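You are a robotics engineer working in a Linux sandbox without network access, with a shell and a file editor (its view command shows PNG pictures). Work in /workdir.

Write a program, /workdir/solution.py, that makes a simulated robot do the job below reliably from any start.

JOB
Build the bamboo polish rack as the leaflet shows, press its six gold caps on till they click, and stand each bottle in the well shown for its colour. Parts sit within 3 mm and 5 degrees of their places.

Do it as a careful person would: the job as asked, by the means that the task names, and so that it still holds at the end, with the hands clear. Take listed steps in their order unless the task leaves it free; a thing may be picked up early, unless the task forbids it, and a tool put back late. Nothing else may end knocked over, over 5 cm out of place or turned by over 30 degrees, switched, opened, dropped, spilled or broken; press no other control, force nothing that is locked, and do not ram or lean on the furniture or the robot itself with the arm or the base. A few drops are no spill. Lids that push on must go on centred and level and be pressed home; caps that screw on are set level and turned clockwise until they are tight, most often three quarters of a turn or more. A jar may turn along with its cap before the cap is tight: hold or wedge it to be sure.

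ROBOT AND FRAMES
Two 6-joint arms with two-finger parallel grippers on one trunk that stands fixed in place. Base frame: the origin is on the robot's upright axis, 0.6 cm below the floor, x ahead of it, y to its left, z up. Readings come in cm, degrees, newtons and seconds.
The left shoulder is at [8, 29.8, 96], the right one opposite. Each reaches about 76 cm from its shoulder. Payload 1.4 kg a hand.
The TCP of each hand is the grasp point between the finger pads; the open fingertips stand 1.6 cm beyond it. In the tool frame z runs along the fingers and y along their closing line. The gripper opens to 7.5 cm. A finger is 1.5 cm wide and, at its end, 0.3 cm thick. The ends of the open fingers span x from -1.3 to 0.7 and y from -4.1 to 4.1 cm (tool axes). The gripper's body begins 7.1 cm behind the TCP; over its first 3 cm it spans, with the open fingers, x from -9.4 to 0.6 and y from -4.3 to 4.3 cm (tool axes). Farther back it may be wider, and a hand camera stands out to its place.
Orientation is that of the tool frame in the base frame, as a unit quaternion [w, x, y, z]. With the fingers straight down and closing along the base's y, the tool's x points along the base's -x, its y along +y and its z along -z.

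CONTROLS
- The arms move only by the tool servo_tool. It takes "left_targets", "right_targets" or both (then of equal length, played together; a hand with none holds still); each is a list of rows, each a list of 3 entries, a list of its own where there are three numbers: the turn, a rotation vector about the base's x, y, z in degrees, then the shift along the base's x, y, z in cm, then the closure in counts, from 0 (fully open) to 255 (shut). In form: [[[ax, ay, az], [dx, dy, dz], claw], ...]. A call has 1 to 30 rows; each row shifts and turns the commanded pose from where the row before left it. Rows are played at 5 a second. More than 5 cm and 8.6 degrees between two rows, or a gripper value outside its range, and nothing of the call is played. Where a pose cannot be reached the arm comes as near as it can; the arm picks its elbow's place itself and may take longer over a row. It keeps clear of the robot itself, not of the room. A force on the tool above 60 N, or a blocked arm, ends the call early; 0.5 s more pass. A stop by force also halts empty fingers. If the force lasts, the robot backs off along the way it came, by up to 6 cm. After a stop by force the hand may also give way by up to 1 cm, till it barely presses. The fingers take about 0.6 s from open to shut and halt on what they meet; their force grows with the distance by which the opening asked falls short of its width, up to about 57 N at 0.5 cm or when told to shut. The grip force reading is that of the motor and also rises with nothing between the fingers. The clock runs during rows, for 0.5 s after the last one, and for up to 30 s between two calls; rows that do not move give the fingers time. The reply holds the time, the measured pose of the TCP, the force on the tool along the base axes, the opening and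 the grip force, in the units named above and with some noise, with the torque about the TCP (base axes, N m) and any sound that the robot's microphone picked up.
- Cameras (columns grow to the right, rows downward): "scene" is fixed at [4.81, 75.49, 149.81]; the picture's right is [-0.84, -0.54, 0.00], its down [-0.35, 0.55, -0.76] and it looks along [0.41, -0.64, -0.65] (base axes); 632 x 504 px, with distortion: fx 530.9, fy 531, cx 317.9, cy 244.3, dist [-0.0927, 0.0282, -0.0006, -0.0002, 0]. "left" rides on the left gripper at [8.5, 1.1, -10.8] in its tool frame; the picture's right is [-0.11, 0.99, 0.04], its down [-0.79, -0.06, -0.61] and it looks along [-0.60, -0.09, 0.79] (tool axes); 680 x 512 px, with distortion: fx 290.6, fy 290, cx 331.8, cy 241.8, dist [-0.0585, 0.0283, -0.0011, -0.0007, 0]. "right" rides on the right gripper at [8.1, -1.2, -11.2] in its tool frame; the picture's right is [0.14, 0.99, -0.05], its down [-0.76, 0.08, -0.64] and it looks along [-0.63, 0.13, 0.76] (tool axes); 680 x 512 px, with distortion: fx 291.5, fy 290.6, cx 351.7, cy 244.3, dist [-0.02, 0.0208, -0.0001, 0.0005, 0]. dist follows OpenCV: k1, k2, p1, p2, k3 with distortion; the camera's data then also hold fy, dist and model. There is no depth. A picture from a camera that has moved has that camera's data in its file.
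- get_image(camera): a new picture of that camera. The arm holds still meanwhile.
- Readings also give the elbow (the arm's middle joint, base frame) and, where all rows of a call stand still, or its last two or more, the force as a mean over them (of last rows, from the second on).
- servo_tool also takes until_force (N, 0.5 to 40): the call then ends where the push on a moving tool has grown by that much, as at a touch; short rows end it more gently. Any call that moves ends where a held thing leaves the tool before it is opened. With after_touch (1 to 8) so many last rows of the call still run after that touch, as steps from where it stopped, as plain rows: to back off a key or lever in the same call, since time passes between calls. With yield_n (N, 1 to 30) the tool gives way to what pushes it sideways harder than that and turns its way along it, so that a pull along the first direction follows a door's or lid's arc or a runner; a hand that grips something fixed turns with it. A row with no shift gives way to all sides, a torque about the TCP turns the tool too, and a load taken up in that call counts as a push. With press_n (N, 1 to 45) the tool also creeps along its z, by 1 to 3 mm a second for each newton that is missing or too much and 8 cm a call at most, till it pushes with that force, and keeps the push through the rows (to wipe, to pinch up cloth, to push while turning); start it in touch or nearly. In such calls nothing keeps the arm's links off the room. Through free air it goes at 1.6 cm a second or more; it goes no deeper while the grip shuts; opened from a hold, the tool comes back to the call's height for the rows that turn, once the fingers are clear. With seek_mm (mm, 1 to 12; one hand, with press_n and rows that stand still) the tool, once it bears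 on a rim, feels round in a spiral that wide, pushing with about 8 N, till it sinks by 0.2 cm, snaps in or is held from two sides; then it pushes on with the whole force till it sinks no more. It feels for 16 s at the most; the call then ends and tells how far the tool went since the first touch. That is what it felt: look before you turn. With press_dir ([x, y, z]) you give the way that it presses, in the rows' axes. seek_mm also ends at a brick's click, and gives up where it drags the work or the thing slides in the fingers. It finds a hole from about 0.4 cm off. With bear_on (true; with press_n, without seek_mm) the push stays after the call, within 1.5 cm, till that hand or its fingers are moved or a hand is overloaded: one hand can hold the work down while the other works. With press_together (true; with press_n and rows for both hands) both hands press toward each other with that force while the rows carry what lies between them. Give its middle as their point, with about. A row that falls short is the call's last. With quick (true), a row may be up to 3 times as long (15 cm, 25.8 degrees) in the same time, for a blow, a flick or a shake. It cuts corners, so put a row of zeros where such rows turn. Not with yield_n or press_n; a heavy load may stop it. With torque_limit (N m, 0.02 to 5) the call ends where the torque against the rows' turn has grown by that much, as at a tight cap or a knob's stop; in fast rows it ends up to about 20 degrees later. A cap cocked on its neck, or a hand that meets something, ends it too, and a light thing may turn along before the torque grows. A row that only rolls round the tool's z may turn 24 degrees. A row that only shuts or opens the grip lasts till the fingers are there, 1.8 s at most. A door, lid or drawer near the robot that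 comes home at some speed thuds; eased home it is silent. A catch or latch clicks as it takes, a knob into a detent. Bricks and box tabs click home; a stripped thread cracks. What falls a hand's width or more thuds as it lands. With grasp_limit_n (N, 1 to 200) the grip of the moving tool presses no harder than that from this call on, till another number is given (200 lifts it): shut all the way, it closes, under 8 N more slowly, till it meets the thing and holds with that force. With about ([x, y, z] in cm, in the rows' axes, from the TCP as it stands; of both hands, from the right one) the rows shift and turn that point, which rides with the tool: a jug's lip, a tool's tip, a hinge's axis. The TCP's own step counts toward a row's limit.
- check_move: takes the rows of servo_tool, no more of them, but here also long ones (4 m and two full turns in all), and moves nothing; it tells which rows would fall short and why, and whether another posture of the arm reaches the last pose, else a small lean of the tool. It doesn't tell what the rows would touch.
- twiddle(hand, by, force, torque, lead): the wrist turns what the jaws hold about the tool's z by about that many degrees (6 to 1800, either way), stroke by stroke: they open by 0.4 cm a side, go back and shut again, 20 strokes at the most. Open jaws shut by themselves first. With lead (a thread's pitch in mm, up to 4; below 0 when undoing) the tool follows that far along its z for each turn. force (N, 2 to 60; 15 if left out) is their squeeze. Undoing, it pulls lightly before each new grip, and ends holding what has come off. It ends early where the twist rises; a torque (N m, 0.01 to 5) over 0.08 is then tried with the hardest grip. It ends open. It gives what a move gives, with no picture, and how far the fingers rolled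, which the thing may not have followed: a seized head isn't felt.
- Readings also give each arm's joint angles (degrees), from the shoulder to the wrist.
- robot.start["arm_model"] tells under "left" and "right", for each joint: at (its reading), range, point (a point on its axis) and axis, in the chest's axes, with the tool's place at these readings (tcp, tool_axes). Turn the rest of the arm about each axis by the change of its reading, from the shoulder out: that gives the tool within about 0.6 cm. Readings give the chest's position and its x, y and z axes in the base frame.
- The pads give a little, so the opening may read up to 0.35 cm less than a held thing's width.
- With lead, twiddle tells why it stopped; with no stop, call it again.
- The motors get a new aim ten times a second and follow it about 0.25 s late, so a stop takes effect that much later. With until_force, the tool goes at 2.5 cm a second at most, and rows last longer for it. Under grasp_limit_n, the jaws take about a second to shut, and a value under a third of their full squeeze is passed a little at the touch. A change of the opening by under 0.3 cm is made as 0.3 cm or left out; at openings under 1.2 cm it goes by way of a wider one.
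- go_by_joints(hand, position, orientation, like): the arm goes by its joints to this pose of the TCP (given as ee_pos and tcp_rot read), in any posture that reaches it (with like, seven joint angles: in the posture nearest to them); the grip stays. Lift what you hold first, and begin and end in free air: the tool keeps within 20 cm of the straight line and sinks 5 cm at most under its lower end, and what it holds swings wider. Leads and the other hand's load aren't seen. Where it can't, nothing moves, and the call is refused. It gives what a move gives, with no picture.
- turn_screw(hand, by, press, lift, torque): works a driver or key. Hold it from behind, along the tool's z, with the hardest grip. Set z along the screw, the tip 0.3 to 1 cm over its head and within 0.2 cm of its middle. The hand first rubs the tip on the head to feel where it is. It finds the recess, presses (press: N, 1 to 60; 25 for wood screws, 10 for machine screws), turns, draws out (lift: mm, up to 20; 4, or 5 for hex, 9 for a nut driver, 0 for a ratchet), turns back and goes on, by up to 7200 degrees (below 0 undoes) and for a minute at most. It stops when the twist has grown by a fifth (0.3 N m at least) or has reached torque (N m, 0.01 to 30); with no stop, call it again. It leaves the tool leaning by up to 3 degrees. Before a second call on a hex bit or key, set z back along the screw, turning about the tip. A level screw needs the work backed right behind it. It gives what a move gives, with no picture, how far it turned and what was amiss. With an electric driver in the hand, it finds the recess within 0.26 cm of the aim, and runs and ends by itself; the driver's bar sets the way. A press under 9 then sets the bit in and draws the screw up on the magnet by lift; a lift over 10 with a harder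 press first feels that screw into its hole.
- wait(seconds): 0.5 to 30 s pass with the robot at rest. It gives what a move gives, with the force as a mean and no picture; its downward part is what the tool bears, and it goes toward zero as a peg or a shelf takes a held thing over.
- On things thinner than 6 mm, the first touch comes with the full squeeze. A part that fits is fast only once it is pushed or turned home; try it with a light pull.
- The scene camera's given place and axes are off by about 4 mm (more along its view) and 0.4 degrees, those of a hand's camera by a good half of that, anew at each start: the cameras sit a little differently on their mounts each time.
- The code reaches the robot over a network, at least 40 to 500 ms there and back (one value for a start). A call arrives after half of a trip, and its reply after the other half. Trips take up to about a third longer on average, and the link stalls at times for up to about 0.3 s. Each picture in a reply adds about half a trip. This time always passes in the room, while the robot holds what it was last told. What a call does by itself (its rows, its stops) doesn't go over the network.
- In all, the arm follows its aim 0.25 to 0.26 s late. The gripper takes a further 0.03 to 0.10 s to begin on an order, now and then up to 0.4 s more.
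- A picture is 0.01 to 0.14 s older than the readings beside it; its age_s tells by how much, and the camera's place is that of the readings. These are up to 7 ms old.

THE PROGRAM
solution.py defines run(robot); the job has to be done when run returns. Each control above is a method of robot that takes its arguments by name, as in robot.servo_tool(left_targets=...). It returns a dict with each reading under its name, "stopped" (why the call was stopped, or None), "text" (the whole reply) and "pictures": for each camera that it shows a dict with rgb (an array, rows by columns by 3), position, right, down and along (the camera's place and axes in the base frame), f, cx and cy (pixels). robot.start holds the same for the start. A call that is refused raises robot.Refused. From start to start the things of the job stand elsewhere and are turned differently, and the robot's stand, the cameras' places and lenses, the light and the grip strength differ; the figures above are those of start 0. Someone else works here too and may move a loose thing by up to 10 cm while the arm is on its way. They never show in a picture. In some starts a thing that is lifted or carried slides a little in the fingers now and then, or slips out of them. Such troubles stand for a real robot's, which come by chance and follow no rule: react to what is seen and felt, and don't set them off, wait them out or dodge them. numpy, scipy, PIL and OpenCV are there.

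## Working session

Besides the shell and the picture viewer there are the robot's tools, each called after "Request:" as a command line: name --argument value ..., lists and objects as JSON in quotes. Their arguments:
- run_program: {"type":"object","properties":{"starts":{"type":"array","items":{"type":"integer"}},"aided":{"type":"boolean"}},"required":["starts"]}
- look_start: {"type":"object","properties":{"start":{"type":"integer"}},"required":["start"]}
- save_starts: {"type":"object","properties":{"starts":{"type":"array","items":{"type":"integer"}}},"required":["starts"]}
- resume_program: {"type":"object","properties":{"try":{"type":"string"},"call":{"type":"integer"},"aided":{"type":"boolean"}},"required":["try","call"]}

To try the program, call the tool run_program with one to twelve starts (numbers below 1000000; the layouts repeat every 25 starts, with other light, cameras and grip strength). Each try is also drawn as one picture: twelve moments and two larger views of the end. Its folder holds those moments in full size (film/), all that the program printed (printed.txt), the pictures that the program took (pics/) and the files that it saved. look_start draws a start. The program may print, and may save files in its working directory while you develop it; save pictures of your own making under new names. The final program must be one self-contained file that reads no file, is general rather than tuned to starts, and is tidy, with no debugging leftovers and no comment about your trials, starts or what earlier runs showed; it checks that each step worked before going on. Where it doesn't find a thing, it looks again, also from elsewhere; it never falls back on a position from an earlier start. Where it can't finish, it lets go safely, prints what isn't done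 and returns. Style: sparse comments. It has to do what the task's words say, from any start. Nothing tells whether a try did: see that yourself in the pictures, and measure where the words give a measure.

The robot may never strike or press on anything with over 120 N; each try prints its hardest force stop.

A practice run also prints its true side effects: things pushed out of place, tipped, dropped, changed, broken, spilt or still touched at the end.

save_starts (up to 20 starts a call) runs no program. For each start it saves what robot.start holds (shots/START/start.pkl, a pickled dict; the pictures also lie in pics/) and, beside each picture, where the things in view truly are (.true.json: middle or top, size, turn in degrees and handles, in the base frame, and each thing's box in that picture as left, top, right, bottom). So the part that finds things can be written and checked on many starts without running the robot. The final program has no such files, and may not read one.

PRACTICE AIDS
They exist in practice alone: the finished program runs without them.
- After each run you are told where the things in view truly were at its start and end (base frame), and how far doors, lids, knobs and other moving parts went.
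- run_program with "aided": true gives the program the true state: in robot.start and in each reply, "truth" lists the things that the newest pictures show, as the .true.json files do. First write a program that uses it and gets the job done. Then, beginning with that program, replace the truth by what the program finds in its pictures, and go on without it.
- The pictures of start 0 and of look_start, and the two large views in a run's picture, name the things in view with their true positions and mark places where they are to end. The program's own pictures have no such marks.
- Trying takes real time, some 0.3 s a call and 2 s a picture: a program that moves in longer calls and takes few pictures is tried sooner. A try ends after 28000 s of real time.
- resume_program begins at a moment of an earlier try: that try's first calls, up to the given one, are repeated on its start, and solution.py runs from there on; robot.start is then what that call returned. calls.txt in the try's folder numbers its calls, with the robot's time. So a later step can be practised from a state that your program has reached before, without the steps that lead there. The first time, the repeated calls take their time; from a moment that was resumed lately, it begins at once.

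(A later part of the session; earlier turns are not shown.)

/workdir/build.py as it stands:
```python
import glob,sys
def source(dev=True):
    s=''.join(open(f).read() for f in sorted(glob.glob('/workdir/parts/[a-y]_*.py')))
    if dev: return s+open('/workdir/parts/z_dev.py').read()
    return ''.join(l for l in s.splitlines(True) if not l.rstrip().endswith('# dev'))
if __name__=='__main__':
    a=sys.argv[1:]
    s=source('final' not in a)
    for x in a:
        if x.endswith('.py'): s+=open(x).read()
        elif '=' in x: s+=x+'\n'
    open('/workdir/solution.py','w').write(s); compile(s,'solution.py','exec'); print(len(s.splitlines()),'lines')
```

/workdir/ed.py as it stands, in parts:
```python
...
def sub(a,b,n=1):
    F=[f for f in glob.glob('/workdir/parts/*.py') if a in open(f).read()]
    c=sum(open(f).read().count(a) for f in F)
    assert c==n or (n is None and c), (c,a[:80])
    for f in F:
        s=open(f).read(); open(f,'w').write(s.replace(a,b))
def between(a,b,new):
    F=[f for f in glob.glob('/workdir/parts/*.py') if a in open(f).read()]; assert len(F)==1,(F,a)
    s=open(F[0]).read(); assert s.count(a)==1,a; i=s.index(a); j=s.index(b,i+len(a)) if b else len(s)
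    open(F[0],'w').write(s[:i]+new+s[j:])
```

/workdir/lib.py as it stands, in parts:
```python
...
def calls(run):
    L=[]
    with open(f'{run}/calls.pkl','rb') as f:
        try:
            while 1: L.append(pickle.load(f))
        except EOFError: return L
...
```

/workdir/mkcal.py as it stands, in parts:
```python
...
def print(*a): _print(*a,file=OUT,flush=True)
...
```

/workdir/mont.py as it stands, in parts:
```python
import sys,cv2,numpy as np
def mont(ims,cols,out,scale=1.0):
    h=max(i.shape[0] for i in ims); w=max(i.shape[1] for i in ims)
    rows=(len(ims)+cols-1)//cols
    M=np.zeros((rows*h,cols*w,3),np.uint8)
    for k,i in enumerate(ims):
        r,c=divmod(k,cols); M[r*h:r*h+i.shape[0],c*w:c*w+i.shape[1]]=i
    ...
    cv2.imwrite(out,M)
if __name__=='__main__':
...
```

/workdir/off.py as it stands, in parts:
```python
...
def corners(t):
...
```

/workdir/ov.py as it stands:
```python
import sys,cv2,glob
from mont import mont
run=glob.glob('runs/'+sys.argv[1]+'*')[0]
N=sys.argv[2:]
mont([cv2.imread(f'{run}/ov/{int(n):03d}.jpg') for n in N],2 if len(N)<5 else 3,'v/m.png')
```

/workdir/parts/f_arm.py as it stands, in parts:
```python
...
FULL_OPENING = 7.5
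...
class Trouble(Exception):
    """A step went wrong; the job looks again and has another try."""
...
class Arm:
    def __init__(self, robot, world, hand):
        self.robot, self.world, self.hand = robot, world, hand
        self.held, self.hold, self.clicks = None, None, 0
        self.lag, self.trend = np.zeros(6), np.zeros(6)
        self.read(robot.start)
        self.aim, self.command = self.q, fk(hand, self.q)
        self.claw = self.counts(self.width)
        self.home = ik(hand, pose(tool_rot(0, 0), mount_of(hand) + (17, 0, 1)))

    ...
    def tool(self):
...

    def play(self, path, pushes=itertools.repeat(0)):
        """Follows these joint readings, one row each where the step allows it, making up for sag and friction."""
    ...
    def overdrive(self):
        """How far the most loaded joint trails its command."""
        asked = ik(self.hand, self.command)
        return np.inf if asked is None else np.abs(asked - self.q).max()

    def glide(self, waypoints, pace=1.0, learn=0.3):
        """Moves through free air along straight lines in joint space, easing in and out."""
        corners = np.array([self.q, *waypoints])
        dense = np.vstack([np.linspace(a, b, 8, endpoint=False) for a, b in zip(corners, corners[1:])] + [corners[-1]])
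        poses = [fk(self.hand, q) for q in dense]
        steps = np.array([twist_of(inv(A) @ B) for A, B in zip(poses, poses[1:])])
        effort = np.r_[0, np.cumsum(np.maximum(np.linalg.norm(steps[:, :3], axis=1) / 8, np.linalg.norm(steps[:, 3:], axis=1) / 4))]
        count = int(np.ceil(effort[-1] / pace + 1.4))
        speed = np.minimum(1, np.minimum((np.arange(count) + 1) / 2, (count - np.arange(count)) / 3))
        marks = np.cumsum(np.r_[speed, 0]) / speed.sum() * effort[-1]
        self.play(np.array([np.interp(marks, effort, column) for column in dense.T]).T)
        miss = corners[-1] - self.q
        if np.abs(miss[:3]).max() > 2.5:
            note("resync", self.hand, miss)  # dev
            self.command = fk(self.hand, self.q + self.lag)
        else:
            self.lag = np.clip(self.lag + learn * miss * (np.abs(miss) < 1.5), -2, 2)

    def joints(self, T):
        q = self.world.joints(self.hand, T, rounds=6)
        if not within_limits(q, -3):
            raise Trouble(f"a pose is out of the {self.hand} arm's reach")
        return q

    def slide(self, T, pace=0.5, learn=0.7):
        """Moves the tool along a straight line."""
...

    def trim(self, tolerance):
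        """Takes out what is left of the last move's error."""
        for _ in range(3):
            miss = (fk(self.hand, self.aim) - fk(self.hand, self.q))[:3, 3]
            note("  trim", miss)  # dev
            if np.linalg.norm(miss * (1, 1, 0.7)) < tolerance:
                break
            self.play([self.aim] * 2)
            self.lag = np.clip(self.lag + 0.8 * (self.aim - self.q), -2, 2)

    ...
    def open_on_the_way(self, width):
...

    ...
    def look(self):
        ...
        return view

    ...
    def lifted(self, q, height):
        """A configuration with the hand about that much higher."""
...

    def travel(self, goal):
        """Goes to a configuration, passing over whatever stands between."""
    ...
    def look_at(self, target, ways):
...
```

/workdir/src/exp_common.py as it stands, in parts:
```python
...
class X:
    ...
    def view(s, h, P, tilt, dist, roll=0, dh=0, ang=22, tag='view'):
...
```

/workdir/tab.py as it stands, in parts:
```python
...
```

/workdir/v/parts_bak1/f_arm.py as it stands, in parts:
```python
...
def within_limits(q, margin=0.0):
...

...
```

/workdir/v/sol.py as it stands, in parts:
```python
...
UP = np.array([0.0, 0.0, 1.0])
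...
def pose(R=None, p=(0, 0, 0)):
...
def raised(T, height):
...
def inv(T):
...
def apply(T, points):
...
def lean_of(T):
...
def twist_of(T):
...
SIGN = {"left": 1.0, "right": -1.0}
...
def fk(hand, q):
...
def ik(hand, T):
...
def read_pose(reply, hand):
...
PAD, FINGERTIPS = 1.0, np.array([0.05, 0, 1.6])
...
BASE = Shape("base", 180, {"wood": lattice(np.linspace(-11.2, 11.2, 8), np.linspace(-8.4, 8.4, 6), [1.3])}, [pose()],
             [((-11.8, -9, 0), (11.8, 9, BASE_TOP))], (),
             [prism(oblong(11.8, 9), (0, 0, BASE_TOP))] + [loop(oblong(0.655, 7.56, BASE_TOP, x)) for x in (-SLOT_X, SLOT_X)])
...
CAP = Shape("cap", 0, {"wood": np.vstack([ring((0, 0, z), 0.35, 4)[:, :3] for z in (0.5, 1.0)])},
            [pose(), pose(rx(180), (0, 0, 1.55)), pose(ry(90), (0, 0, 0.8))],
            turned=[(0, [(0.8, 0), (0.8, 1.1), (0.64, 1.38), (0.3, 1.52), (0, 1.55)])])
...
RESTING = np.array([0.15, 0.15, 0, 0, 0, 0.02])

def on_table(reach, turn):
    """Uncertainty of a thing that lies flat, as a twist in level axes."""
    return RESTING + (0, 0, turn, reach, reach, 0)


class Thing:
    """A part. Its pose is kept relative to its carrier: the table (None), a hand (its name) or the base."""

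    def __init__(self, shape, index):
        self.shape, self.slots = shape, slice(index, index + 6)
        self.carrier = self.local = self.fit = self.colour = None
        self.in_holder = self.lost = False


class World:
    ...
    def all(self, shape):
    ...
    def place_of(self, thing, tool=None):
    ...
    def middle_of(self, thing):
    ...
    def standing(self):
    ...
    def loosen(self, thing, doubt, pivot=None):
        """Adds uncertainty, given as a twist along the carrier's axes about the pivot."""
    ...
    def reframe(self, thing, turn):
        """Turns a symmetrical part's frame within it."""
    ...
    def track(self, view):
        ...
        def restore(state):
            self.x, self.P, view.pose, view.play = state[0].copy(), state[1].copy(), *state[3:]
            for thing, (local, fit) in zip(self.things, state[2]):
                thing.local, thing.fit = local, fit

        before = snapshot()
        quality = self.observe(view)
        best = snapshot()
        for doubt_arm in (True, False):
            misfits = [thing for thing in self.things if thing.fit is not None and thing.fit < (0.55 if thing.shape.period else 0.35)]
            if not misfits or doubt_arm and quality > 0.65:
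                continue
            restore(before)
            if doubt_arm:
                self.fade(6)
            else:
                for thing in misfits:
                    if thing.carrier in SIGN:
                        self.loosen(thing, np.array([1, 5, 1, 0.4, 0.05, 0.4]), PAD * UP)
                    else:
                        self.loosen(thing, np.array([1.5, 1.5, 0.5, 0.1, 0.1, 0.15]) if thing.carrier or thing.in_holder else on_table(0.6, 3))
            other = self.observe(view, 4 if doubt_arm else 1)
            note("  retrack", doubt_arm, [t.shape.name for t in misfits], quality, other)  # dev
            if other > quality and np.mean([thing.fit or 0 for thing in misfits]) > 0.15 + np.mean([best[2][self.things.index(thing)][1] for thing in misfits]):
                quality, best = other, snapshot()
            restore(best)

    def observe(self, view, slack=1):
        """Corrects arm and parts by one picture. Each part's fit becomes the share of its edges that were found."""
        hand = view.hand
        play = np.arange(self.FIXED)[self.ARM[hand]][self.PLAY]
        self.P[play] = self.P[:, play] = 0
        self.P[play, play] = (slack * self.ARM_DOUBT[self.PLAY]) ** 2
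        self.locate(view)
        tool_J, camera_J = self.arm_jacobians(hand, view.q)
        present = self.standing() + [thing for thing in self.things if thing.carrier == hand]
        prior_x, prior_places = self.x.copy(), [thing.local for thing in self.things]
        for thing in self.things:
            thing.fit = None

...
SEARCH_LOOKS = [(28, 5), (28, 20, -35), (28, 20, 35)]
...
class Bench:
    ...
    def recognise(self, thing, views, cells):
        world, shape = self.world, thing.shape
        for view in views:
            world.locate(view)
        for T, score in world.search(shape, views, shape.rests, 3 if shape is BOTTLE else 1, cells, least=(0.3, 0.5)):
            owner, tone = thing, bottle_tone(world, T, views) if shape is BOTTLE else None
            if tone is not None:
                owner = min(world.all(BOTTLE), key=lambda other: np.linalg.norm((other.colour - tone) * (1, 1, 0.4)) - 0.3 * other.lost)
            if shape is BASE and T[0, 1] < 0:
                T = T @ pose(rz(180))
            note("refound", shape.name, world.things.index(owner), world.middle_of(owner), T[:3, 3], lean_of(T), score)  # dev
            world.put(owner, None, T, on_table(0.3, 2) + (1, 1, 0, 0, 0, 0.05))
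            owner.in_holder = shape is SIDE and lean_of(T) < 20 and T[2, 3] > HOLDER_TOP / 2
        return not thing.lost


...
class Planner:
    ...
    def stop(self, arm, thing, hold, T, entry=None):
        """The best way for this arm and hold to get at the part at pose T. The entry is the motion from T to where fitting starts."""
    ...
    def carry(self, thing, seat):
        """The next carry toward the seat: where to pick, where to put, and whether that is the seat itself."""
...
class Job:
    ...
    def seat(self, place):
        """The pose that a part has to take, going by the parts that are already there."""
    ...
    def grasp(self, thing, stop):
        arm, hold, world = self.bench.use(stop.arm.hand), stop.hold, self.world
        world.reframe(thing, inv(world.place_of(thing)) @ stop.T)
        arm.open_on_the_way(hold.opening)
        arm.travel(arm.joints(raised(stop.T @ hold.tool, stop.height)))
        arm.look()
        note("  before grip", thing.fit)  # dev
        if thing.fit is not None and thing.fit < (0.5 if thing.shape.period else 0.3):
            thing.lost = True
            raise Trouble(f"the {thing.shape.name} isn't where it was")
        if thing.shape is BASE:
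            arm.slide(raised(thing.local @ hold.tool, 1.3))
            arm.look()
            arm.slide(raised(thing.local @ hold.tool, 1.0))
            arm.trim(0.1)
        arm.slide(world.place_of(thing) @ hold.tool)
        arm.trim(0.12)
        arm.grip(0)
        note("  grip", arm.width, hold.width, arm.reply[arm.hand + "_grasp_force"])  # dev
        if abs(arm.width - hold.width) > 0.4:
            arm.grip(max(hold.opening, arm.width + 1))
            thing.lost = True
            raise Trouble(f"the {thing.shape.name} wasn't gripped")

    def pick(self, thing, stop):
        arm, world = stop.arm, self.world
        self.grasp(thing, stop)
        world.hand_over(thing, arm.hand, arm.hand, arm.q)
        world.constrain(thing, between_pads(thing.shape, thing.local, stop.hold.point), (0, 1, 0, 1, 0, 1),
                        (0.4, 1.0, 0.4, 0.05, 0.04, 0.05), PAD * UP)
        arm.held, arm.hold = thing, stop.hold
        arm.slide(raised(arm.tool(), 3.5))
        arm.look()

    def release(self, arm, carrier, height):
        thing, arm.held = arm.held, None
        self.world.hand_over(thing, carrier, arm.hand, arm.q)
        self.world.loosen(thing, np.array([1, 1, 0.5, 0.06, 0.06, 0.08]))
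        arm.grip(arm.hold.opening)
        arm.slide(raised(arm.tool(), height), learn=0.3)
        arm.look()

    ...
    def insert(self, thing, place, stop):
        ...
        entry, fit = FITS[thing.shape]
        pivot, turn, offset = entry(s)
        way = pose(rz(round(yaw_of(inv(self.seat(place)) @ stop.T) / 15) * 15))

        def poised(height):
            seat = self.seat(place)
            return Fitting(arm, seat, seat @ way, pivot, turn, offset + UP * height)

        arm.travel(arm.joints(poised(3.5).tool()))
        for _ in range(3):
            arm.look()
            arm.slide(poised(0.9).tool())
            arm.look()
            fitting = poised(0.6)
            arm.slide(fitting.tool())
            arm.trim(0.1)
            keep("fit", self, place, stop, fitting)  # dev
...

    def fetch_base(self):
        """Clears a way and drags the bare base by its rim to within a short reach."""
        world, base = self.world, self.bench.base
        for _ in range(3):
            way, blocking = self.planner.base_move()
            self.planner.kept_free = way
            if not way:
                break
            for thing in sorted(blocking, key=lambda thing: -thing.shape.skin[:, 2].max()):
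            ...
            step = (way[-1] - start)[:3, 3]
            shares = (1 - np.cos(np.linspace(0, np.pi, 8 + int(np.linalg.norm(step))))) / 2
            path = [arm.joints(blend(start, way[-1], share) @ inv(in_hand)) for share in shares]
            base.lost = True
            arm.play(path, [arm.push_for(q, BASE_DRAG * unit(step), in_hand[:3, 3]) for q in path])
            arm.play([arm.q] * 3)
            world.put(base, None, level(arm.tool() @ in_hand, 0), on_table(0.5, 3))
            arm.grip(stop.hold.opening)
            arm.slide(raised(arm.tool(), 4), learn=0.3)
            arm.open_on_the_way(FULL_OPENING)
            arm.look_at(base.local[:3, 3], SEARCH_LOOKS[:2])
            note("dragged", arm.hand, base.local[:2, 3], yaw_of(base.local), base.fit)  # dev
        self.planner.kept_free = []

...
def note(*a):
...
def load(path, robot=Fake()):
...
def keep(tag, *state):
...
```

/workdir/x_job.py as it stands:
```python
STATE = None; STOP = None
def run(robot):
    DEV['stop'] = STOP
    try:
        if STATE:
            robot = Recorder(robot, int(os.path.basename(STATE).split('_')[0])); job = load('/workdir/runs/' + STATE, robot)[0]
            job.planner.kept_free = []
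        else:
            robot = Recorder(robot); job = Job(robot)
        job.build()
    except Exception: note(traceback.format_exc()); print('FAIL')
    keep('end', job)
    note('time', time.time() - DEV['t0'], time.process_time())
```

View /workdir/v/m.png

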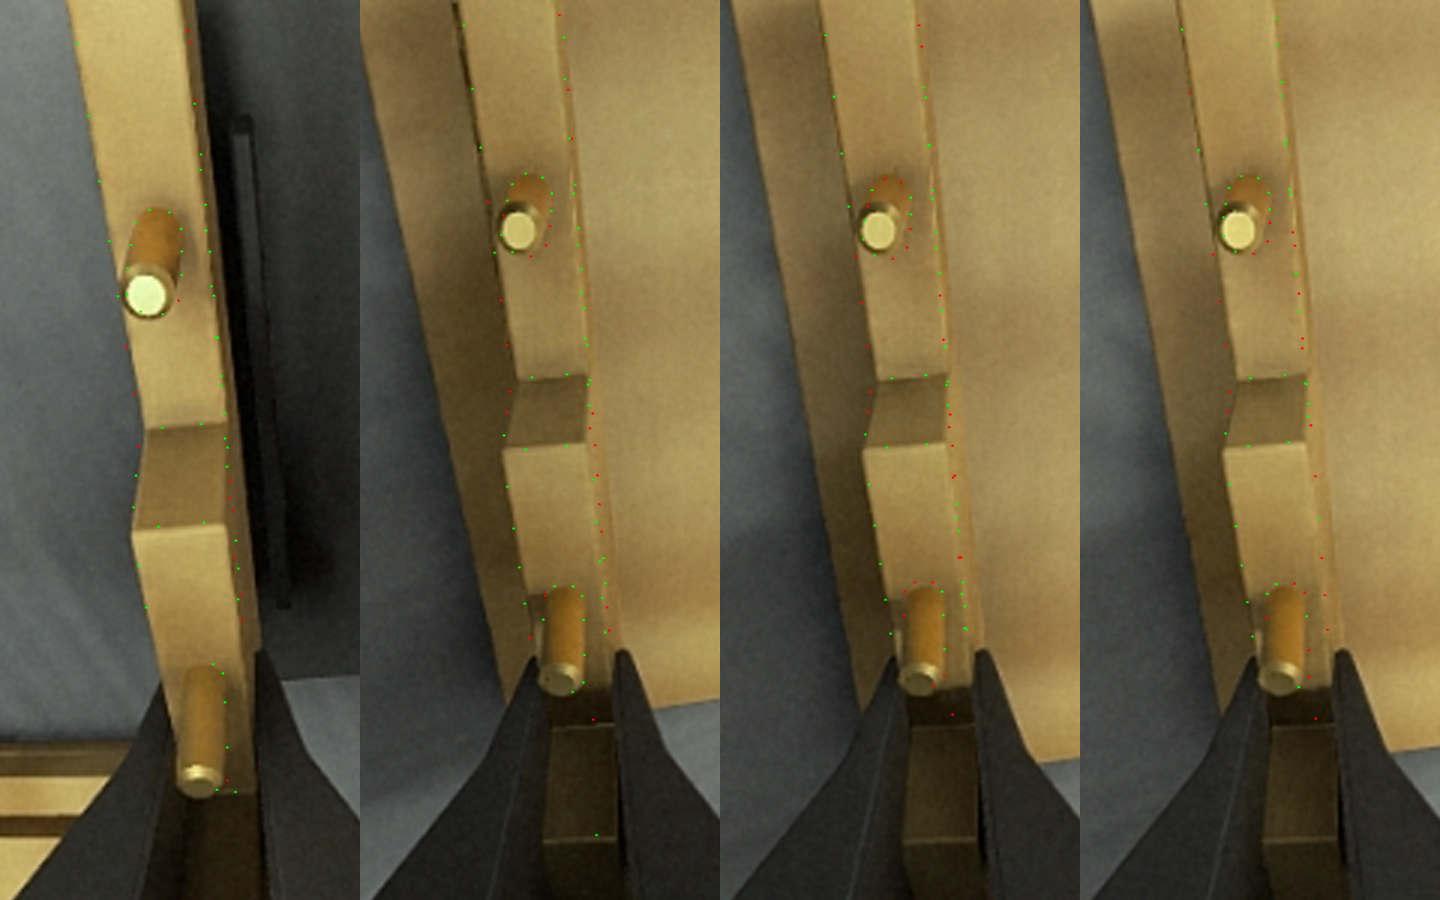

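```bash
cd /workdir && cat ed.py && cat > e1.py <<'E'
from ed import *
# world
sub('d_world','''        self.in_holder = self.lost = False
''','''        self.in_holder = self.lost = self.just_found = False
''')
sub('d_world','''def on_table(reach, turn):
    """Uncertainty of a thing that lies flat, as a twist in level axes."""
    return RESTING + (0, 0, turn, reach, reach, 0)
''','''def on_table(reach, turn):
    """Uncertainty of a thing that lies flat, as a twist in level axes."""
    return RESTING + (0, 0, turn, reach, reach, 0)


def after_slide(shape):
    """Uncertainty of a thing that has slid between the pads, as a twist in tool axes."""
    reach = min(0.8, 0.3 * shape.radius)
    return np.array([0.3, 6, 0.3, reach, 0.02, reach])
''')
sub('d_world','''            misfits = [thing for thing in self.things if thing.fit is not None and thing.fit < (0.55 if thing.shape.period else 0.35)]
''','''            misfits = [thing for thing in self.things if thing.fits_worse(*((0.8, 0.6) if thing.carrier in SIGN else (0.55, 0.35)))]
''')
sub('d_world','self.loosen(thing, np.array([1, 5, 1, 0.4, 0.05, 0.4]), PAD * UP)','self.loosen(thing, after_slide(thing.shape), PAD * UP)')
sub('d_world','''        self.in_holder = self.lost = self.just_found = False
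''','''        self.in_holder = self.lost = self.just_found = False

    def fits_worse(self, wooden, turned):
        """Whether the last picture showed less than that share of its edges."""
        return self.fit is not None and self.fit < (wooden if self.shape.period else turned)
''')
sub('d_world','''            restore(best)

''','''            restore(best)
        self.notice_gaps(view)

    def notice_gaps(self, view):
        """Marks the loose parts as lost in whose places the picture shows the bare table."""
        eye = view.pose[:3, 3]
        for thing in self.standing():
            if not thing.carrier and thing.fits_worse(0.5, 0.3) and np.linalg.norm(self.middle_of(thing) - eye) < 40:
                core = next(iter(thing.shape.core.values())) * self.scale
                votes = view.votes("table", apply(thing.local, core), view.clear)
                thing.lost = (votes > 0).mean() > (0.3 if thing.shape.period else 0.8)
                if thing.lost: note("GONE", thing.shape.name, self.things.index(thing), thing.fit)  # dev

''')
# arm
sub('f_arm','''        self.held, self.hold, self.clicks = None, None, 0
''','''        self.held, self.hold, self.picked_at, self.clicks = None, None, None, 0
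''')
between('f_arm','''        miss = corners[-1] - self.q
        if np.abs(miss[:3])''','''    def joints(self, T):''','''        if self.overdrive() > 4:
            self.play([self.aim] * 3)
        if self.overdrive() > 4:
            note("resync", self.hand, self.aim - self.q)  # dev
            if "out of reach" not in self.reply["text"]:
                self.command = fk(self.hand, self.q + self.lag)
            raise Trouble(f"the {self.hand} arm fell short")
        self.lag = np.clip(self.lag + learn * np.clip(self.aim - self.q, -0.8, 0.8), -2, 2)

''')
sub('f_arm','''        asked = ik(self.hand, self.command)
        return np.inf if asked is None else np.abs(asked - self.q).max()
''','''        asked = ik(self.hand, self.command)
        return np.inf if asked is None else np.abs(asked - self.q).max()

    def short_of_aim(self):
        miss = twist_of(inv(fk(self.hand, self.q)) @ fk(self.hand, self.aim))
        return np.linalg.norm(miss[:3]) > 5 or np.linalg.norm(miss[3:]) > 2
''')
sub('f_arm','''        if self.overdrive() > 4:
            self.play([self.aim] * 3)
        if self.overdrive() > 4:
''','''        if self.short_of_aim():
            self.play([self.aim] * 3)
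        if self.short_of_aim():
''')
sub('f_arm','''    def trim(self, tolerance):''','''    def lift(self, height, learn=0.3):
        way = [self.world.joints(self.hand, raised(self.tool(), height * share), rounds=6) for share in (1 / 3, 2 / 3, 1)]
        self.glide(way if all(within_limits(q, -3) for q in way) else [self.lifted(self.q, height)], 0.5, learn)

    def trim(self, tolerance):''')
sub('g_survey','''            owner.in_holder = shape''','''            owner.just_found = True
            owner.in_holder = shape''')
# job
between('j_job','''        arm.look()
        note("  before grip"''','''        if thing.shape is BASE:''','''        arm.look()
        note("  before grip", thing.fit)  # dev
        thing.lost |= thing.fits_worse(*((0.55, 0.3) if thing.just_found else (0.85, 0.55)))
        if any(other.lost for other in world.things):
            raise Trouble("a part isn't where it was")
''')
sub('j_job','''        arm.held, arm.hold = thing, stop.hold
        arm.slide(raised(arm.tool(), 3.5))
        arm.look()
''','''        arm.held, arm.hold, arm.picked_at, thing.just_found = thing, stop.hold, arm.q, False
        arm.lift(3.5, learn=0.7)
        arm.look()

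    def inspect(self, arm):
        """Looks how the held part sits in the fingers, over the bare spot that it came from."""
        arm.lift(2, learn=0)
        arm.travel(arm.lifted(arm.picked_at, 6))
        self.world.loosen(arm.held, after_slide(arm.held.shape), PAD * UP)
        arm.look()
''')
sub('j_job','''        arm.slide(raised(arm.tool(), height), learn=0.3)
''','''        arm.lift(height)
''')
sub('j_job','''            arm.slide(raised(arm.tool(), 4), learn=0.3)
''','''            arm.lift(4)
''')
between('j_job','''        arm.travel(arm.joints(poised(3.5).tool()))''','''    def fetch_base''','''        def still_held_as(known):
            arm.look()
            ends = thing.shape.skin * s * (1 if thing.shape.period else UP)
            note("  slid", np.linalg.norm(apply(known, ends) - apply(thing.local, ends), axis=1).max())  # dev
            return np.linalg.norm(apply(known, ends) - apply(thing.local, ends), axis=1).max() < 0.4 and not thing.fits_worse(0.5, 0.3)

        def go_in(wary):
            known = thing.local
            arm.travel(arm.joints(poised(3.5).tool()))
            for height in (0.9, 0.6):
                if not still_held_as(known) and wary:
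                    return False
                self.check_base()
                fitting = poised(height)
                arm.slide(fitting.tool())
            arm.trim(0.1)
            keep("fit", self, place, stop, fitting)  # dev
            self.world.loosen(self.bench.base, on_table(0.15, 0.6))
            return fit(fitting, s)

        for wary in (True, True, False):
            if go_in(wary):
                break
            note("MISFIT", thing.shape.name)  # dev
            self.inspect(arm)
        else:
            raise Trouble(f"the {thing.shape.name} wouldn't go in")
        self.world.reframe(thing, inv(way))
        self.release(arm, self.bench.base, stop.height)
        if not self.sits(thing, place):
            self.world.loosen(thing, np.array([3, 3, 1, 0.2, 0.2, 0.2]))
            arm.open_on_the_way(FULL_OPENING)
            for way in SEARCH_LOOKS:
                if arm.look_at(self.world.middle_of(thing), [way]) and self.sits(thing, place):
                    break
            else:
                thing.lost = thing.fit is None or thing.fits_worse(0.6, 0.4)
                raise Trouble(f"the {thing.shape.name} doesn't sit in its place")
        self.built[place] = thing

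    def check_base(self):
        base = self.bench.base
        if base.lost or base.fits_worse(0.3, 0) and all(thing.fit is None or thing.fits_worse(0.4, 0.4) for thing in self.built.values()):
            base.lost = True
            raise Trouble("the base isn't where it was")

    def sits(self, thing, place):
        """Whether the last picture shows the part in its place."""
        off = inv(self.seat(place)) @ self.world.place_of(thing)
        note("  seated", twist_of(off), thing.fit)  # dev
        seen = thing.fit is not None and not thing.fits_worse(0.6, 0.4)
        return seen and np.linalg.norm(off[:2, 3]) < 0.3 and abs(off[2, 3]) < 0.4 and lean_of(off) < (3 if thing.shape.period else 6)

''')
E
python3 e1.py && sed -n '/def glide/,/def joints/p' parts/f_arm.py
```

```text
import glob
def sub(a,b,n=1):
    F=[f for f in glob.glob('/workdir/parts/*.py') if a in open(f).read()]
    c=sum(open(f).read().count(a) for f in F)
    assert c==n or (n is None and c), (c,a[:80])
    for f in F:
        s=open(f).read(); open(f,'w').write(s.replace(a,b))
def between(a,b,new):
    F=[f for f in glob.glob('/workdir/parts/*.py') if a in open(f).read()]; assert len(F)==1,(F,a)
    s=open(F[0]).read(); assert s.count(a)==1,a; i=s.index(a); j=s.index(b,i+len(a)) if b else len(s)
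    open(F[0],'w').write(s[:i]+new+s[j:])Traceback (most recent call last):
  File "/workdir/e1.py", line 3, in <module>
    sub('d_world','''        self.in_holder = self.lost = False
    ~~~^^^^^^^^^^^^^^^^^^^^^^^^^^^^^^^^^^^^^^^^^^^^^^^^^^^^^^^^
    ''','''        self.in_holder = self.lost = self.just_found = False
    ^^^^^^^^^^^^^^^^^^^^^^^^^^^^^^^^^^^^^^^^^^^^^^^^^^^^^^^^^^^^^^^^^^^
    ''')
    ^^^^
  File "/workdir/ed.py", line 5, in sub
    assert c==n or (n is None and c), (c,a[:80])
           ^^^^^^^^^^^^^^^^^^^^^^^^^
AssertionError: (0, 'd_world')
```

```bash
cd /workdir && sed -i -E "s/^(sub|between)\('[a-z]_[a-z]+',/\1(/" e1.py && cat >> e1.py <<'E'
sub('key=lambda thing: self.world.middle_of(thing)[0])','key=lambda thing: (not thing.carrier, self.world.middle_of(thing)[0]))')
E
python3 e1.py && python3 build.py x_job.py && python3 -m pyflakes solution.py 2>&1 | head
```

```text
2170 lines
python3.13: No module named pyflakes
```

Request:
run_program --starts '[3,18,5,19]' --aided true

```text
start 3: the program ran to its end; ended at 753 s after 507 calls; force stops 0; side effects: none; picture: runs/044_start3/film.png
truly, at the start (base frame, cm): rack base middle [49.2, 2.7, 75.9], turned -91.0 degrees; stepped side middle [54.9, 29.1, 80.2], turned -176.0 degrees; stepped side middle [59.7, 30.7, 80.2], turned 5.0 degrees; bamboo shelf middle [39.4, -29.7, 75.6], turned -84.0 degrees; gel polish bottle middle [39.3, 42.6, 78.4], turned -72.0 degrees; gel polish bottle middle [26.2, 37.2, 78.4], turned 141.0 degrees; gel polish bottle middle [32.4, 22.6, 78.4], turned 63.0 degrees; bamboo shelf middle [45.8, -24.8, 75.6], turned -76.0 degrees; gel polish bottle middle [39.5, 37.7, 78.4], turned -15.0 degrees; gel polish bottle middle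 [33.0, 9.6, 78.4], turned -87.0 degrees; gel polish bottle middle [37.9, 32.4, 78.4], turned -76.0 degrees; bamboo shelf middle [55.2, -25.1, 75.6], turned -73.0 degrees; gel polish bottle middle [50.9, 41.7, 78.4], turned -125.0 degrees; gel polish bottle middle [37.2, 11.8, 78.4], turned -110.0 degrees; gel polish bottle middle [41.3, 20.0, 78.4], turned 111.0 degrees; locking cap middle [38.1, -11.2, 75.8], turned -48.0 degrees
truly, at the end (base frame, cm): rack base middle [40.8, 3.0, 75.9], turned -90.0 degrees; stepped side middle [40.9, -5.8, 80.4], turned -90.0 degrees; stepped side middle [40.8, 11.8, 80.4], turned -90.0 degrees; bamboo shelf middle [36.2, 3.0, 78.9], turned 90.0 degrees; gel polish bottle middle [39.3, 42.6, 78.4], turned -72.0 degrees; gel polish bottle middle [26.2, 37.2, 78.4], turned 141.0 degrees; gel polish bottle middle [32.4, 22.6, 78.4], turned 63.0 degrees; bamboo shelf middle [40.8, 3.0, 81.4], turned 90.0 degrees; gel polish bottle middle [39.5, 37.7, 78.4], turned -15.0 degrees; gel polish bottle middle [38.3, 25.9, 78.4], turned -56.0 degrees; gel polish bottle middle [37.9, 32.4, 78.4], turned -76.0 degrees; bamboo shelf middle [45.5, 3.1, 83.8], turned 90.0 degrees; gel polish bottle middle [50.9, 41.7, 78.4], turned -125.0 degrees; gel polish bottle middle [46.1, 23.9, 78.4], turned -94.0 degrees; gel polish bottle middle [41.3, 20.0, 78.4], turned 111.0 degrees; locking cap middle [40.8, 11.8, 82.8], turned 79.0 degrees
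FAIL

start 18: the program ran to its end; ended at 181 s after 98 calls; force stops 0; side effects: none; picture: runs/044_start18/film.png
truly, at the start (base frame, cm): rack base middle [50.9, 7.4, 75.5], turned -73.0 degrees; stepped side middle [59.0, 34.9, 80.0], turned -154.0 degrees; stepped side middle [63.5, 37.0, 80.0], turned -154.0 degrees; bamboo shelf middle [35.2, -21.5, 75.3], turned -84.0 degrees; gel polish bottle middle [45.5, 23.5, 78.1], turned -50.0 degrees; gel polish bottle middle [45.9, 30.2, 78.1], turned -112.0 degrees; gel polish bottle middle [44.7, 46.0, 78.1], turned 114.0 degrees; bamboo shelf middle [46.1, -20.5, 75.3], turned -92.0 degrees; gel polish bottle middle [33.6, 27.4, 78.1], turned 17.0 degrees; gel polish bottle middle [41.3, 51.9, 78.1], turned -61.0 degrees; gel polish bottle middle [45.7, 36.8, 78.1], turned 59.0 degrees; bamboo shelf middle [54.8, -19.7, 75.3], turned -104.0 degrees; gel polish bottle middle [31.3, 46.0, 78.1], turned 30.0 degrees; gel polish bottle middle [52.5, 47.2, 78.1], turned 9.0 degrees; gel polish bottle middle [51.2, 38.9, 78.1], turned -34.0 degrees; locking cap middle [68.2, -34.1, 75.5], turned -56.0 degrees
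truly, at the end (base frame, cm): rack base middle [38.9, 3.5, 75.5], turned -88.0 degrees; stepped side middle [39.1, -5.5, 80.2], turned -88.0 degrees; stepped side middle [63.5, 37.0, 80.0], turned -154.0 degrees; bamboo shelf middle [35.2, -21.5, 75.3], turned -84.0 degrees; gel polish bottle middle [45.5, 23.5, 78.1], turned -50.0 degrees; gel polish bottle middle [45.9, 30.2, 78.1], turned -112.0 degrees; gel polish bottle middle [44.7, 46.0, 78.1], turned 114.0 degrees; bamboo shelf middle [46.1, -20.5, 75.3], turned -92.0 degrees; gel polish bottle middle [33.6, 27.4, 78.1], turned 17.0 degrees; gel polish bottle middle [41.3, 51.9, 78.1], turned -61.0 degrees; gel polish bottle middle [45.7, 36.8, 78.1], turned 59.0 degrees; bamboo shelf middle [54.8, -19.7, 75.3], turned -104.0 degrees; gel polish bottle middle [31.3, 46.0, 78.1], turned 30.0 degrees; gel polish bottle middle [52.5, 47.2, 78.1], turned 9.0 degrees; gel polish bottle middle [51.2, 38.9, 78.1], turned -34.0 degrees; locking cap middle [68.2, -34.1, 75.5], turned -56.0 degrees
FAIL

start 5: the program ran to its end; ended at 818 s after 546 calls; force stops 0; side effects: none; picture: runs/044_start5/film.png
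truly, at the start (base frame, cm): rack base middle [53.5, 11.1, 74.9], turned -70.0 degrees; stepped side middle [57.6, 37.4, 79.3], turned -152.0 degrees; stepped side middle [62.0, 39.6, 79.3], turned -153.0 degrees; bamboo shelf middle [40.4, -24.6, 74.7], turned -90.0 degrees; gel polish bottle middle [36.5, 17.7, 77.4], turned -104.0 degrees; gel polish bottle middle [36.9, 26.2, 77.4], turned -176.0 degrees; gel polish bottle middle [34.2, 46.8, 77.4], turned 2.0 degrees; bamboo shelf middle [51.9, -21.0, 74.7], turned -79.0 degrees; gel polish bottle middle [49.7, 52.0, 77.4], turned -6.0 degrees; gel polish bottle middle [42.0, 39.8, 77.4], turned -124.0 degrees; gel polish bottle middle [35.4, -0.9, 77.4], turned 62.0 degrees; bamboo shelf middle [59.7, -18.7, 74.7], turned -77.0 degrees; gel polish bottle middle [33.4, 21.2, 77.4], turned 41.0 degrees; gel polish bottle middle [38.9, 32.3, 77.4], turned 87.0 degrees; gel polish bottle middle [33.8, 34.0, 77.4], turned 75.0 degrees; locking cap middle [65.2, -30.7, 74.9], turned 131.0 degrees
truly, at the end (base frame, cm): rack base middle [41.6, 17.2, 74.9], turned -86.0 degrees; stepped side middle [42.2, 8.4, 79.4], turned -86.0 degrees; stepped side middle [41.0, 26.0, 79.4], turned -86.0 degrees; bamboo shelf middle [36.9, 17.0, 78.0], turned -86.0 degrees; gel polish bottle middle [34.2, 40.2, 77.4], turned -62.0 degrees; gel polish bottle middle [44.1, 34.0, 77.4], turned -177.0 degrees; gel polish bottle middle [34.2, 46.8, 77.4], turned 2.0 degrees; bamboo shelf middle [41.7, 17.3, 80.4], turned 94.0 degrees; gel polish bottle middle [49.7, 52.0, 77.4], turned -6.0 degrees; gel polish bottle middle [42.0, 39.8, 77.4], turned -124.0 degrees; gel polish bottle middle [35.4, -0.9, 77.4], turned 62.0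 degrees; bamboo shelf middle [46.3, 17.6, 82.8], turned -86.0 degrees; gel polish bottle middle [48.0, 36.1, 77.4], turned 71.0 degrees; gel polish bottle middle [38.9, 32.3, 77.4], turned 87.0 degrees; gel polish bottle middle [33.8, 34.0, 77.4], turned 75.0 degrees; locking cap middle [46.9, 8.8, 84.3], turned -179.0 degrees
FAIL

start 19: the program ran to its end; ended at 470 s after 281 calls; force stops 0; side effects: none; picture: runs/044_start19/film.png
truly, at the start (base frame, cm): rack base middle [49.2, -14.0, 74.3], turned -87.0 degrees; stepped side middle [57.8, 11.9, 78.6], turned 163.0 degrees; stepped side middle [62.4, 10.5, 78.6], turned 163.0 degrees; bamboo shelf middle [30.3, -38.4, 74.1], turned -92.0 degrees; gel polish bottle middle [46.2, 16.3, 76.8], turned -138.0 degrees; gel polish bottle middle [53.3, 29.0, 76.8], turned -56.0 degrees; gel polish bottle middle [34.6, 7.1, 76.8], turned -175.0 degrees; bamboo shelf middle [38.5, -36.9, 74.1], turned -100.0 degrees; gel polish bottle middle [37.8, 30.8, 76.8], turned 11.0 degrees; gel polish bottle middle [41.9, 26.8, 76.8], turned 1.0 degrees; gel polish bottle middle [38.2, 1.4, 76.8], turned 8.0 degrees; bamboo shelf middle [48.2, -40.0, 74.1], turned -105.0 degrees; gel polish bottle middle [37.6, 19.6, 76.8], turned 175.0 degrees; gel polish bottle middle [37.9, 13.6, 76.8], turned 78.0 degrees; gel polish bottle middle [31.7, 11.5, 76.8], turned 69.0 degrees; locking cap middle [52.8, -55.8, 74.2], turned -63.0 degrees
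truly, at the end (base frame, cm): rack base middle [39.9, -13.3, 74.3], turned -86.0 degrees; stepped side middle [40.5, -22.0, 78.8], turned -86.0 degrees; stepped side middle [39.4, -4.6, 78.8], turned -86.0 degrees; bamboo shelf middle [35.4, -13.5, 77.3], turned 94.0 degrees; gel polish bottle middle [46.2, 16.3, 76.8], turned -138.0 degrees; gel polish bottle middle [53.3, 29.0, 76.8], turned -56.0 degrees; gel polish bottle middle [34.6, 7.1, 76.8], turned -175.0 degrees; bamboo shelf middle [40.0, -13.3, 79.7], turned 93.0 degrees; gel polish bottle middle [37.8, 30.8, 76.8], turned 11.0 degrees; gel polish bottle middle [41.9, 26.8, 76.8], turned 1.0 degrees; gel polish bottle middle [38.2, 1.4, 76.8], turned 8.0 degrees; bamboo shelf middle [44.6, -13.0, 82.1], turned 94.0 degrees; gel polish bottle middle [37.6, 19.6, 76.8], turned 175.0 degrees; gel polish bottle middle [37.9, 13.6, 76.8], turned 78.0 degrees; gel polish bottle middle [31.7, 11.5, 76.8], turned 69.0 degrees; locking cap middle [39.5, -4.6, 81.2], turned -37.0 degrees
FAIL
```

```bash
cd /workdir && cat > tl <<'E'
#!/bin/bash
# terse log: only carries and troubles
f=/workdir/runs/$1/out.txt
grep -E "CARRY|ASIDE|MISFIT|TROUBLE|GONE|refound|press|resync|TEXT|Error|Trouble|\] time|dragged|VERIFY" $f | grep -v "heard: snap" | sed -E 's/np.float64//g; s/ +/ /g; s/\[ ?-?[0-9.]+ +-?[0-9.]+ +-?[0-9.]+ ?\] //; s/CARRY //' | cut -c1-${W:-150} | tail -${2:-200}
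E
chmod +x tl; for s in 3 18 5 19; do echo == $s; ./tl 044_start$s; done
```

```text
== 3
[56] ASIDE bottle left [37.02 11.89] [46. 24.]
[68] ASIDE bottle left [32.83 9.65] [38. 26.]
[98] dragged left [40.23 3.17] -90.42 0.94
[98] side 4 [1] left tilt 30 0.79 0.42 True
[113] MISFIT side
[126] side 5 [-1] left tilt 20 0.17 0.47 True
[142] shelf 3 [0] right tilt 10 0.38 0.09 True
[163] shelf 1 [1] right tilt 10 0.38 0.11 True
[182] shelf 2 [2] right tilt 20 0.53 0.2 True
[200] cap 19 [2, -1] left tilt 12 0.3 0.14 True
[219] cap 18 [2, 1] right tilt 12 0.03 0.11 True
[240] cap 16 [1, -1] right tilt 34 0.01 0.53 True
[261] cap 17 [1, 1] right tilt 42 0.01 0.43 True
[277] cap 15 [0, -1] right tilt 47 0.01 0.0 False
[290] cap 15 [0, -1] right tilt 12 0.03 0.85 True
[308] cap 20 [0, 1] right tilt 58 0.76 0.31 False
[315] TROUBLE the cap wasn't gripped
[354] TROUBLE a cap wasn't found again
[392] TROUBLE a cap wasn't found again
[430] TROUBLE a cap wasn't found again
[469] TROUBLE a cap wasn't found again
[507] refound cap 20 [ 78.11 -27.63 0.65] 89.96 1.23
[507] TROUBLE a cap can't be reached
 raise Trouble(f"a {thing.shape.name} can't be reached")
<run_path>.Trouble: a cap can't be reached
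[507] time 778.09 69.17
== 18
[74] dragged left [38.88 3.58] -88.65 0.97
[74] side 4 [1] left tilt 30 0.67 0.48 True
[96] TROUBLE a side can't be reached
[97] TROUBLE a side can't be reached
[98] TROUBLE a side can't be reached
[98] TROUBLE a side can't be reached
[98] TROUBLE a side can't be reached
[98] TROUBLE a side can't be reached
 raise Trouble(f"a {thing.shape.name} can't be reached")
<run_path>.Trouble: a side can't be reached
[98] time 154.95 16.29
== 5
[49] ASIDE bottle left [33.37 21.07] [48. 36.]
[61] ASIDE bottle left [36.43 17.63] [34. 40.]
[74] ASIDE bottle left [36.9 26.14] [44. 34.]
[101] dragged left [41.5 17.15] -85.92 0.98
[101] side 4 [1] left tilt 20 0.52 0.23 True
[118] side 5 [-1] left tilt 30 0.22 2.27 True
[138] shelf 2 [0] right tilt 30 0.81 0.3 True
[155] shelf 1 [1] right tilt 30 0.81 0.83 True
[177] shelf 3 [2] right tilt 12 1.46 0.06 False
[193] shelf 3 [2] left tilt 10 0.08 0.25 True
[203] MISFIT shelf
[216] cap 17 [2, -1] left tilt 12 0.03 0.03 True
[232] cap 20 [2, 1] right tilt 34 0.0 0.05 True
[249] cap 19 [1, -1] right tilt 42 0.64 0.01 False
[261] cap 19 [1, -1] left tilt 12 0.03 0.07 True
[278] cap 15 [1, 1] right tilt 47 0.3 0.0 False
[294] cap 15 [1, 1] right tilt 24 0.01 0.32 True
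[314] cap 16 [0, -1] right tilt 51 1.07 0.01 False
[328] cap 16 [0, -1] left tilt 12 0.03 0.66 True
[342] MISFIT cap
[360] TROUBLE the cap doesn't sit in its place
[361] cap 16 [0, -1] left tilt 12 0.32 0.67 True
[363] TROUBLE a part isn't where it was
[409] TROUBLE a cap wasn't found again
[455] TROUBLE a cap wasn't found again
[500] TROUBLE a cap wasn't found again
[546] TROUBLE a cap wasn't found again
 raise Trouble(f"a {thing.shape.name} wasn't found again")
<run_path>.Trouble: a cap wasn't found again
[546] time 850.11 74.93
== 19
[78] dragged right [ 39.79 -13.17] -86.3 0.9
[78] side 4 [1] right tilt 50 1.03 1.44 False
[80] TROUBLE a part isn't where it was
[86] refound side 4 [57.75 11.99 0.46] 0.31 1.24
[86] side 4 [1] right tilt 50 0.98 1.47 False
[101] side 4 [1] right tilt 10 0.59 0.13 True
[103] TROUBLE a part isn't where it was
[110] refound side 4 [ 54. -16.23 0.02] 0.55 1.32
[110] side 4 [1] right tilt 10 0.61 0.13 True
[128] side 5 [-1] left tilt 30 0.41 0.16 False
[142] side 5 [-1] left tilt 20 0.67 0.34 True
[161] shelf 3 [0] right tilt 0 0.18 0.18 True
[178] MISFIT shelf
[193] shelf 1 [1] right tilt 0 0.28 0.2 True
[212] shelf 2 [2] right tilt 0 0.32 0.22 True
[232] cap 16 [2, -1] right tilt 12 0.02 0.28 True
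[248] cap 19 [2, 1] right tilt 24 0.01 0.02 True
[264] cap 18 [1, -1] right tilt 24 0.01 0.29 True
[279] cap 20 [1, 1] right tilt 24 1.06 0.41 True
TypeError: 'NoneType' object is not subscriptable
[281] time 488.85 40.21
```

```bash
cd /workdir && tail -22 runs/044_start19/out.txt | cut -c1-140; grep -E "^\[(80|103)\]" runs/044_start19/out.txt; echo; ./lg 044_start3 1000 | awk -F'[][]' '$2>=308 && $2<=316'; echo;  ./lg 044_start5 1000 | awk -F'[][]' '$2>=328 && $2<=364'; python3 ov.py 044_start3 310 318; cp v/m.png v/m2.png; ls runs/044_start5/ov | awk '$1+0>=328 && $1+0<=366' | tr '\n' ' '
```

```text
    self.pick(thing, pick)
    ~~~~~~~~~^^^^^^^^^^^^^
  File "solution.py", line 1866, in pick
    self.grasp(thing, stop)
    ~~~~~~~~~~^^^^^^^^^^^^^
  File "solution.py", line 1845, in grasp
    arm.look()
    ~~~~~~~~^^
  File "solution.py", line 1175, in look
    view = self.snap()
  File "solution.py", line 1169, in snap
    if np.abs(twist_of(inv(fk(self.hand, before)) @ fk(self.hand, self.q))[3:]).max() < 0.08:
                                                    ~~^^^^^^^^^^^^^^^^^^^
  File "solution.py", line 155, in fk
    return links(hand, q)[-1]
           ~~~~~^^^^^^^^^
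  File "solution.py", line 147, in links
    upper = pose(rz(q[0]), mount_of(hand)) @ pose(ry(q[1]), (2.0, 0, 0))
                    ~^^^
TypeError: 'NoneType' object is not subscriptable

[281] time 488.85 40.21
[80]   before grip 0.77
[80] TROUBLE a part isn't where it was
[103]   before grip 0.83
[103] TROUBLE a part isn't where it was

[308] seated [ 0.95 -0.5 0.1 -0.08 0.14 0.03] 0.92
[308] CARRY cap 20 [0, 1] right tilt 58 [-0.1 0. 1.33] 0.76 0.31 False
[310] before grip 0.92
[314] grip 0.0 1.63 37.4
[315] TROUBLE the cap wasn't gripped

[328] CARRY cap 16 [0, -1] left tilt 12 [0. 0. 1.01] 0.03 0.66 True
[331] retrack False ['cap'] 0.78 0.85
[331] before grip 1.0
[334] grip 1.36 1.5 52.3
[336] fit cap16:0.82
[338] fit cap15:0.38 cap16:0.90
[338] slid 0.05
[340] fit cap16:1.00
[340] slid 0.07
[342] at [-1.17 0.29 -0.6 ] [-0.11 -0.48 0.52] F [-2.2, -0.5, 5.0] 
[342] MISFIT cap
[345] fit cap16:1.00
[347] fit cap16:0.91
[347] slid 0.07
[349] fit cap16:0.90
[349] slid 0.03
[351] at [-1.5 0.09 -0.2 ] [-0.14 -0.64 -0.2 ] F [0.3, 0.0, -0.6] 
[354] retrack False ['cap'] 0.86 0.85
[354] fit cap16:0.27
[354] seated [-1.47 0.18 -0.09 -0.16 -0.65 -0.2 ] 0.27
[356] seated [-1.25 0.21 -0.09 -0.11 -0.67 -0.18] 0.73
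[358] seated [-1.72 0.21 -0.1 -0.11 -0.64 -0.22] 0.53
[360] seated [-1.78 0.32 -0.1 -0.13 -0.68 -0.21] 0.8
[360] TROUBLE the cap doesn't sit in its place
[361] CARRY cap 16 [0, -1] left tilt 12 [0. 0. 1.01] 0.32 0.67 True
[363] before grip 0.4
[363] TROUBLE a part isn't where it was
328.jpg 331.jpg 336.jpg 338.jpg 340.jpg 345.jpg 347.jpg 349.jpg 354.jpg 356.jpg 358.jpg 360.jpg 363.jpg 366.jpg [ WARN:0@0.018] global loadsave.cpp:275 findDecoder imread_('runs/044_start3/ov/318.jpg'): can't open/read file: check file path/integrity
Traceback (most recent call last):
  File "/workdir/ov.py", line 5, in <module>
    mont([cv2.imread(f'{run}/ov/{int(n):03d}.jpg') for n in N],2 if len(N)<5 else 3,'v/m.png')
    ~~~~^^^^^^^^^^^^^^^^^^^^^^^^^^^^^^^^^^^^^^^^^^^^^^^^^^^^^^^^^^^^^^^^^^^^^^^^^^^^^^^^^^^^^^
  File "/workdir/mont.py", line 3, in mont
    h=max(i.shape[0] for i in ims); w=max(i.shape[1] for i in ims)
  File "/workdir/mont.py", line 3, in <genexpr>
    h=max(i.shape[0] for i in ims); w=max(i.shape[1] for i in ims)
          ^^^^^^^
AttributeError: 'NoneType' object has no attribute 'shape'
```

```bash
cd /workdir
cat > t41.py <<'E'
from lib import *
C={c[0]:c for c in calls('runs/044_start19')}
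for n in (278,280): 
    r=C[n][3]; print(n,C[n][1],r['right_joint angles'],r['right_ee_pos'],ik('right',read_pose(r,'right')))
job=load('runs/044_start19/state/279_step.pkl')[0]; w=job.world; print(w.things[20].local[:3,3], w.x[w.ARM['right']])
pick,put,f=job.planner.carry(w.things[20],job.seat((CAP,1,1)))
for h in (0,1.5,3.5):
    T=raised(pick.T@pick.hold.tool,h); print(h,ik('right',raised(T,w.x[0])),[w.joints('right',T,k)[2].round(1) for k in range(1,9)])
C={c[0]:c for c in calls('runs/044_start3')}
job=load('runs/044_start3/state/308_step.pkl')[0]; w=job.world; print(w.things[20].local[:3,3])
job=load(sorted(glob.glob('runs/044_start3/state/31*_step.pkl'))[0])[0]; w=job.world; print(w.things[20].local[:3,3])
for n in range(309,316):
    r=C[n][3]
    if C[n][1]=='servo_tool':
        q=ik('right',read_pose(r,'right')); print(n,q,apply(inv(w.tool('right',q)),w.middle_of(w.things[20])),r['right_force'],r['right_grip_width'],[(t['centre'],t['tilt']) for t in r['truth'] if 'cap' in t['name'] and t['centre'][0]>60])
E
python3 t41.py; python3 ov.py 044_start3 310; cp v/m.png v/m2.png; python3 ov.py 044_start5 340 349 354 356
```

```text
278 servo_tool [38.9, 27.3, 0.0, 99.9, 31.6, 98.9, 15.4] [39.56, -4.77, 85.52] [38.84 27.3  99.78 31.8   8.8  15.31]
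280 servo_tool [-18.4, 80.3, 0.0, 17.2, 58.7, 89.1, -8.9] [61.72, -48.96, 79.49] [-18.39  80.68  16.29  59.14  -0.95  -8.93]
[ 61.57 -48.99  -0.01] [-0.28  0.21  0.24 -1.36 -0.74  3.78  0.36  0.34  3.43  4.02 -0.07 -0.95  0.06 -0.41 -0.26 -0.42  0.12  0.15  0.21 -0.1   0.22  0.5   0.04  0.    0.01  0.04 -0.04 -0.02]
0 [-19.15  76.17  35.47  44.53  -2.32  -5.51] [np.float64(31.3), np.float64(30.3), np.float64(30.0), np.float64(29.9), np.float64(29.9), np.float64(29.9), np.float64(29.9), np.float64(29.9)]
1.5 [-19.15  75.11  34.18  46.88  -2.32  -5.51] [np.float64(29.6), np.float64(28.3), np.float64(27.8), np.float64(27.6), np.float64(27.5), np.float64(27.5), np.float64(27.5), np.float64(27.5)]
3.5 [-19.15  74.26  31.35  50.56  -2.32  -5.51] [np.float64(25.9), np.float64(23.6), np.float64(22.0), np.float64(22.0), np.float64(22.0), np.float64(22.0), np.float64(22.0), np.float64(22.0)]
[ 78.35 -26.13   0.  ]
[ 78.44 -26.15  -0.  ]
309 [  3.86  76.74  37.3    3.62  -5.07 -34.02] [3.86 1.43 3.27] [8.6, 0.5, -1.2] 2.53 []
311 [  3.4   81.37  36.02   0.19  -4.94 -33.99] [0.92 0.51 1.49] [8.2, 0.9, -1.3] 2.53 []
312 [  3.41  81.33  36.97  -0.53  -5.03 -34.02] [0.55 0.3  1.37] [-0.1, -0.2, 0.9] 2.53 []
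313 [  3.29  81.45  36.7   -0.3   -5.3  -33.69] [0.49 0.31 1.38] [-3.3, 0.2, 2.9] 2.53 []
314 [  3.21  81.74  35.17   0.25  -5.36 -33.82] [1.06 0.66 1.44] [0.1, 0.6, 0.3] 0.0 []
315 [  3.27  81.69  36.17  -0.04  -5.39 -33.82] [0.54 0.31 1.35] [2.3, -0.4, 1.9] 2.59 []
```

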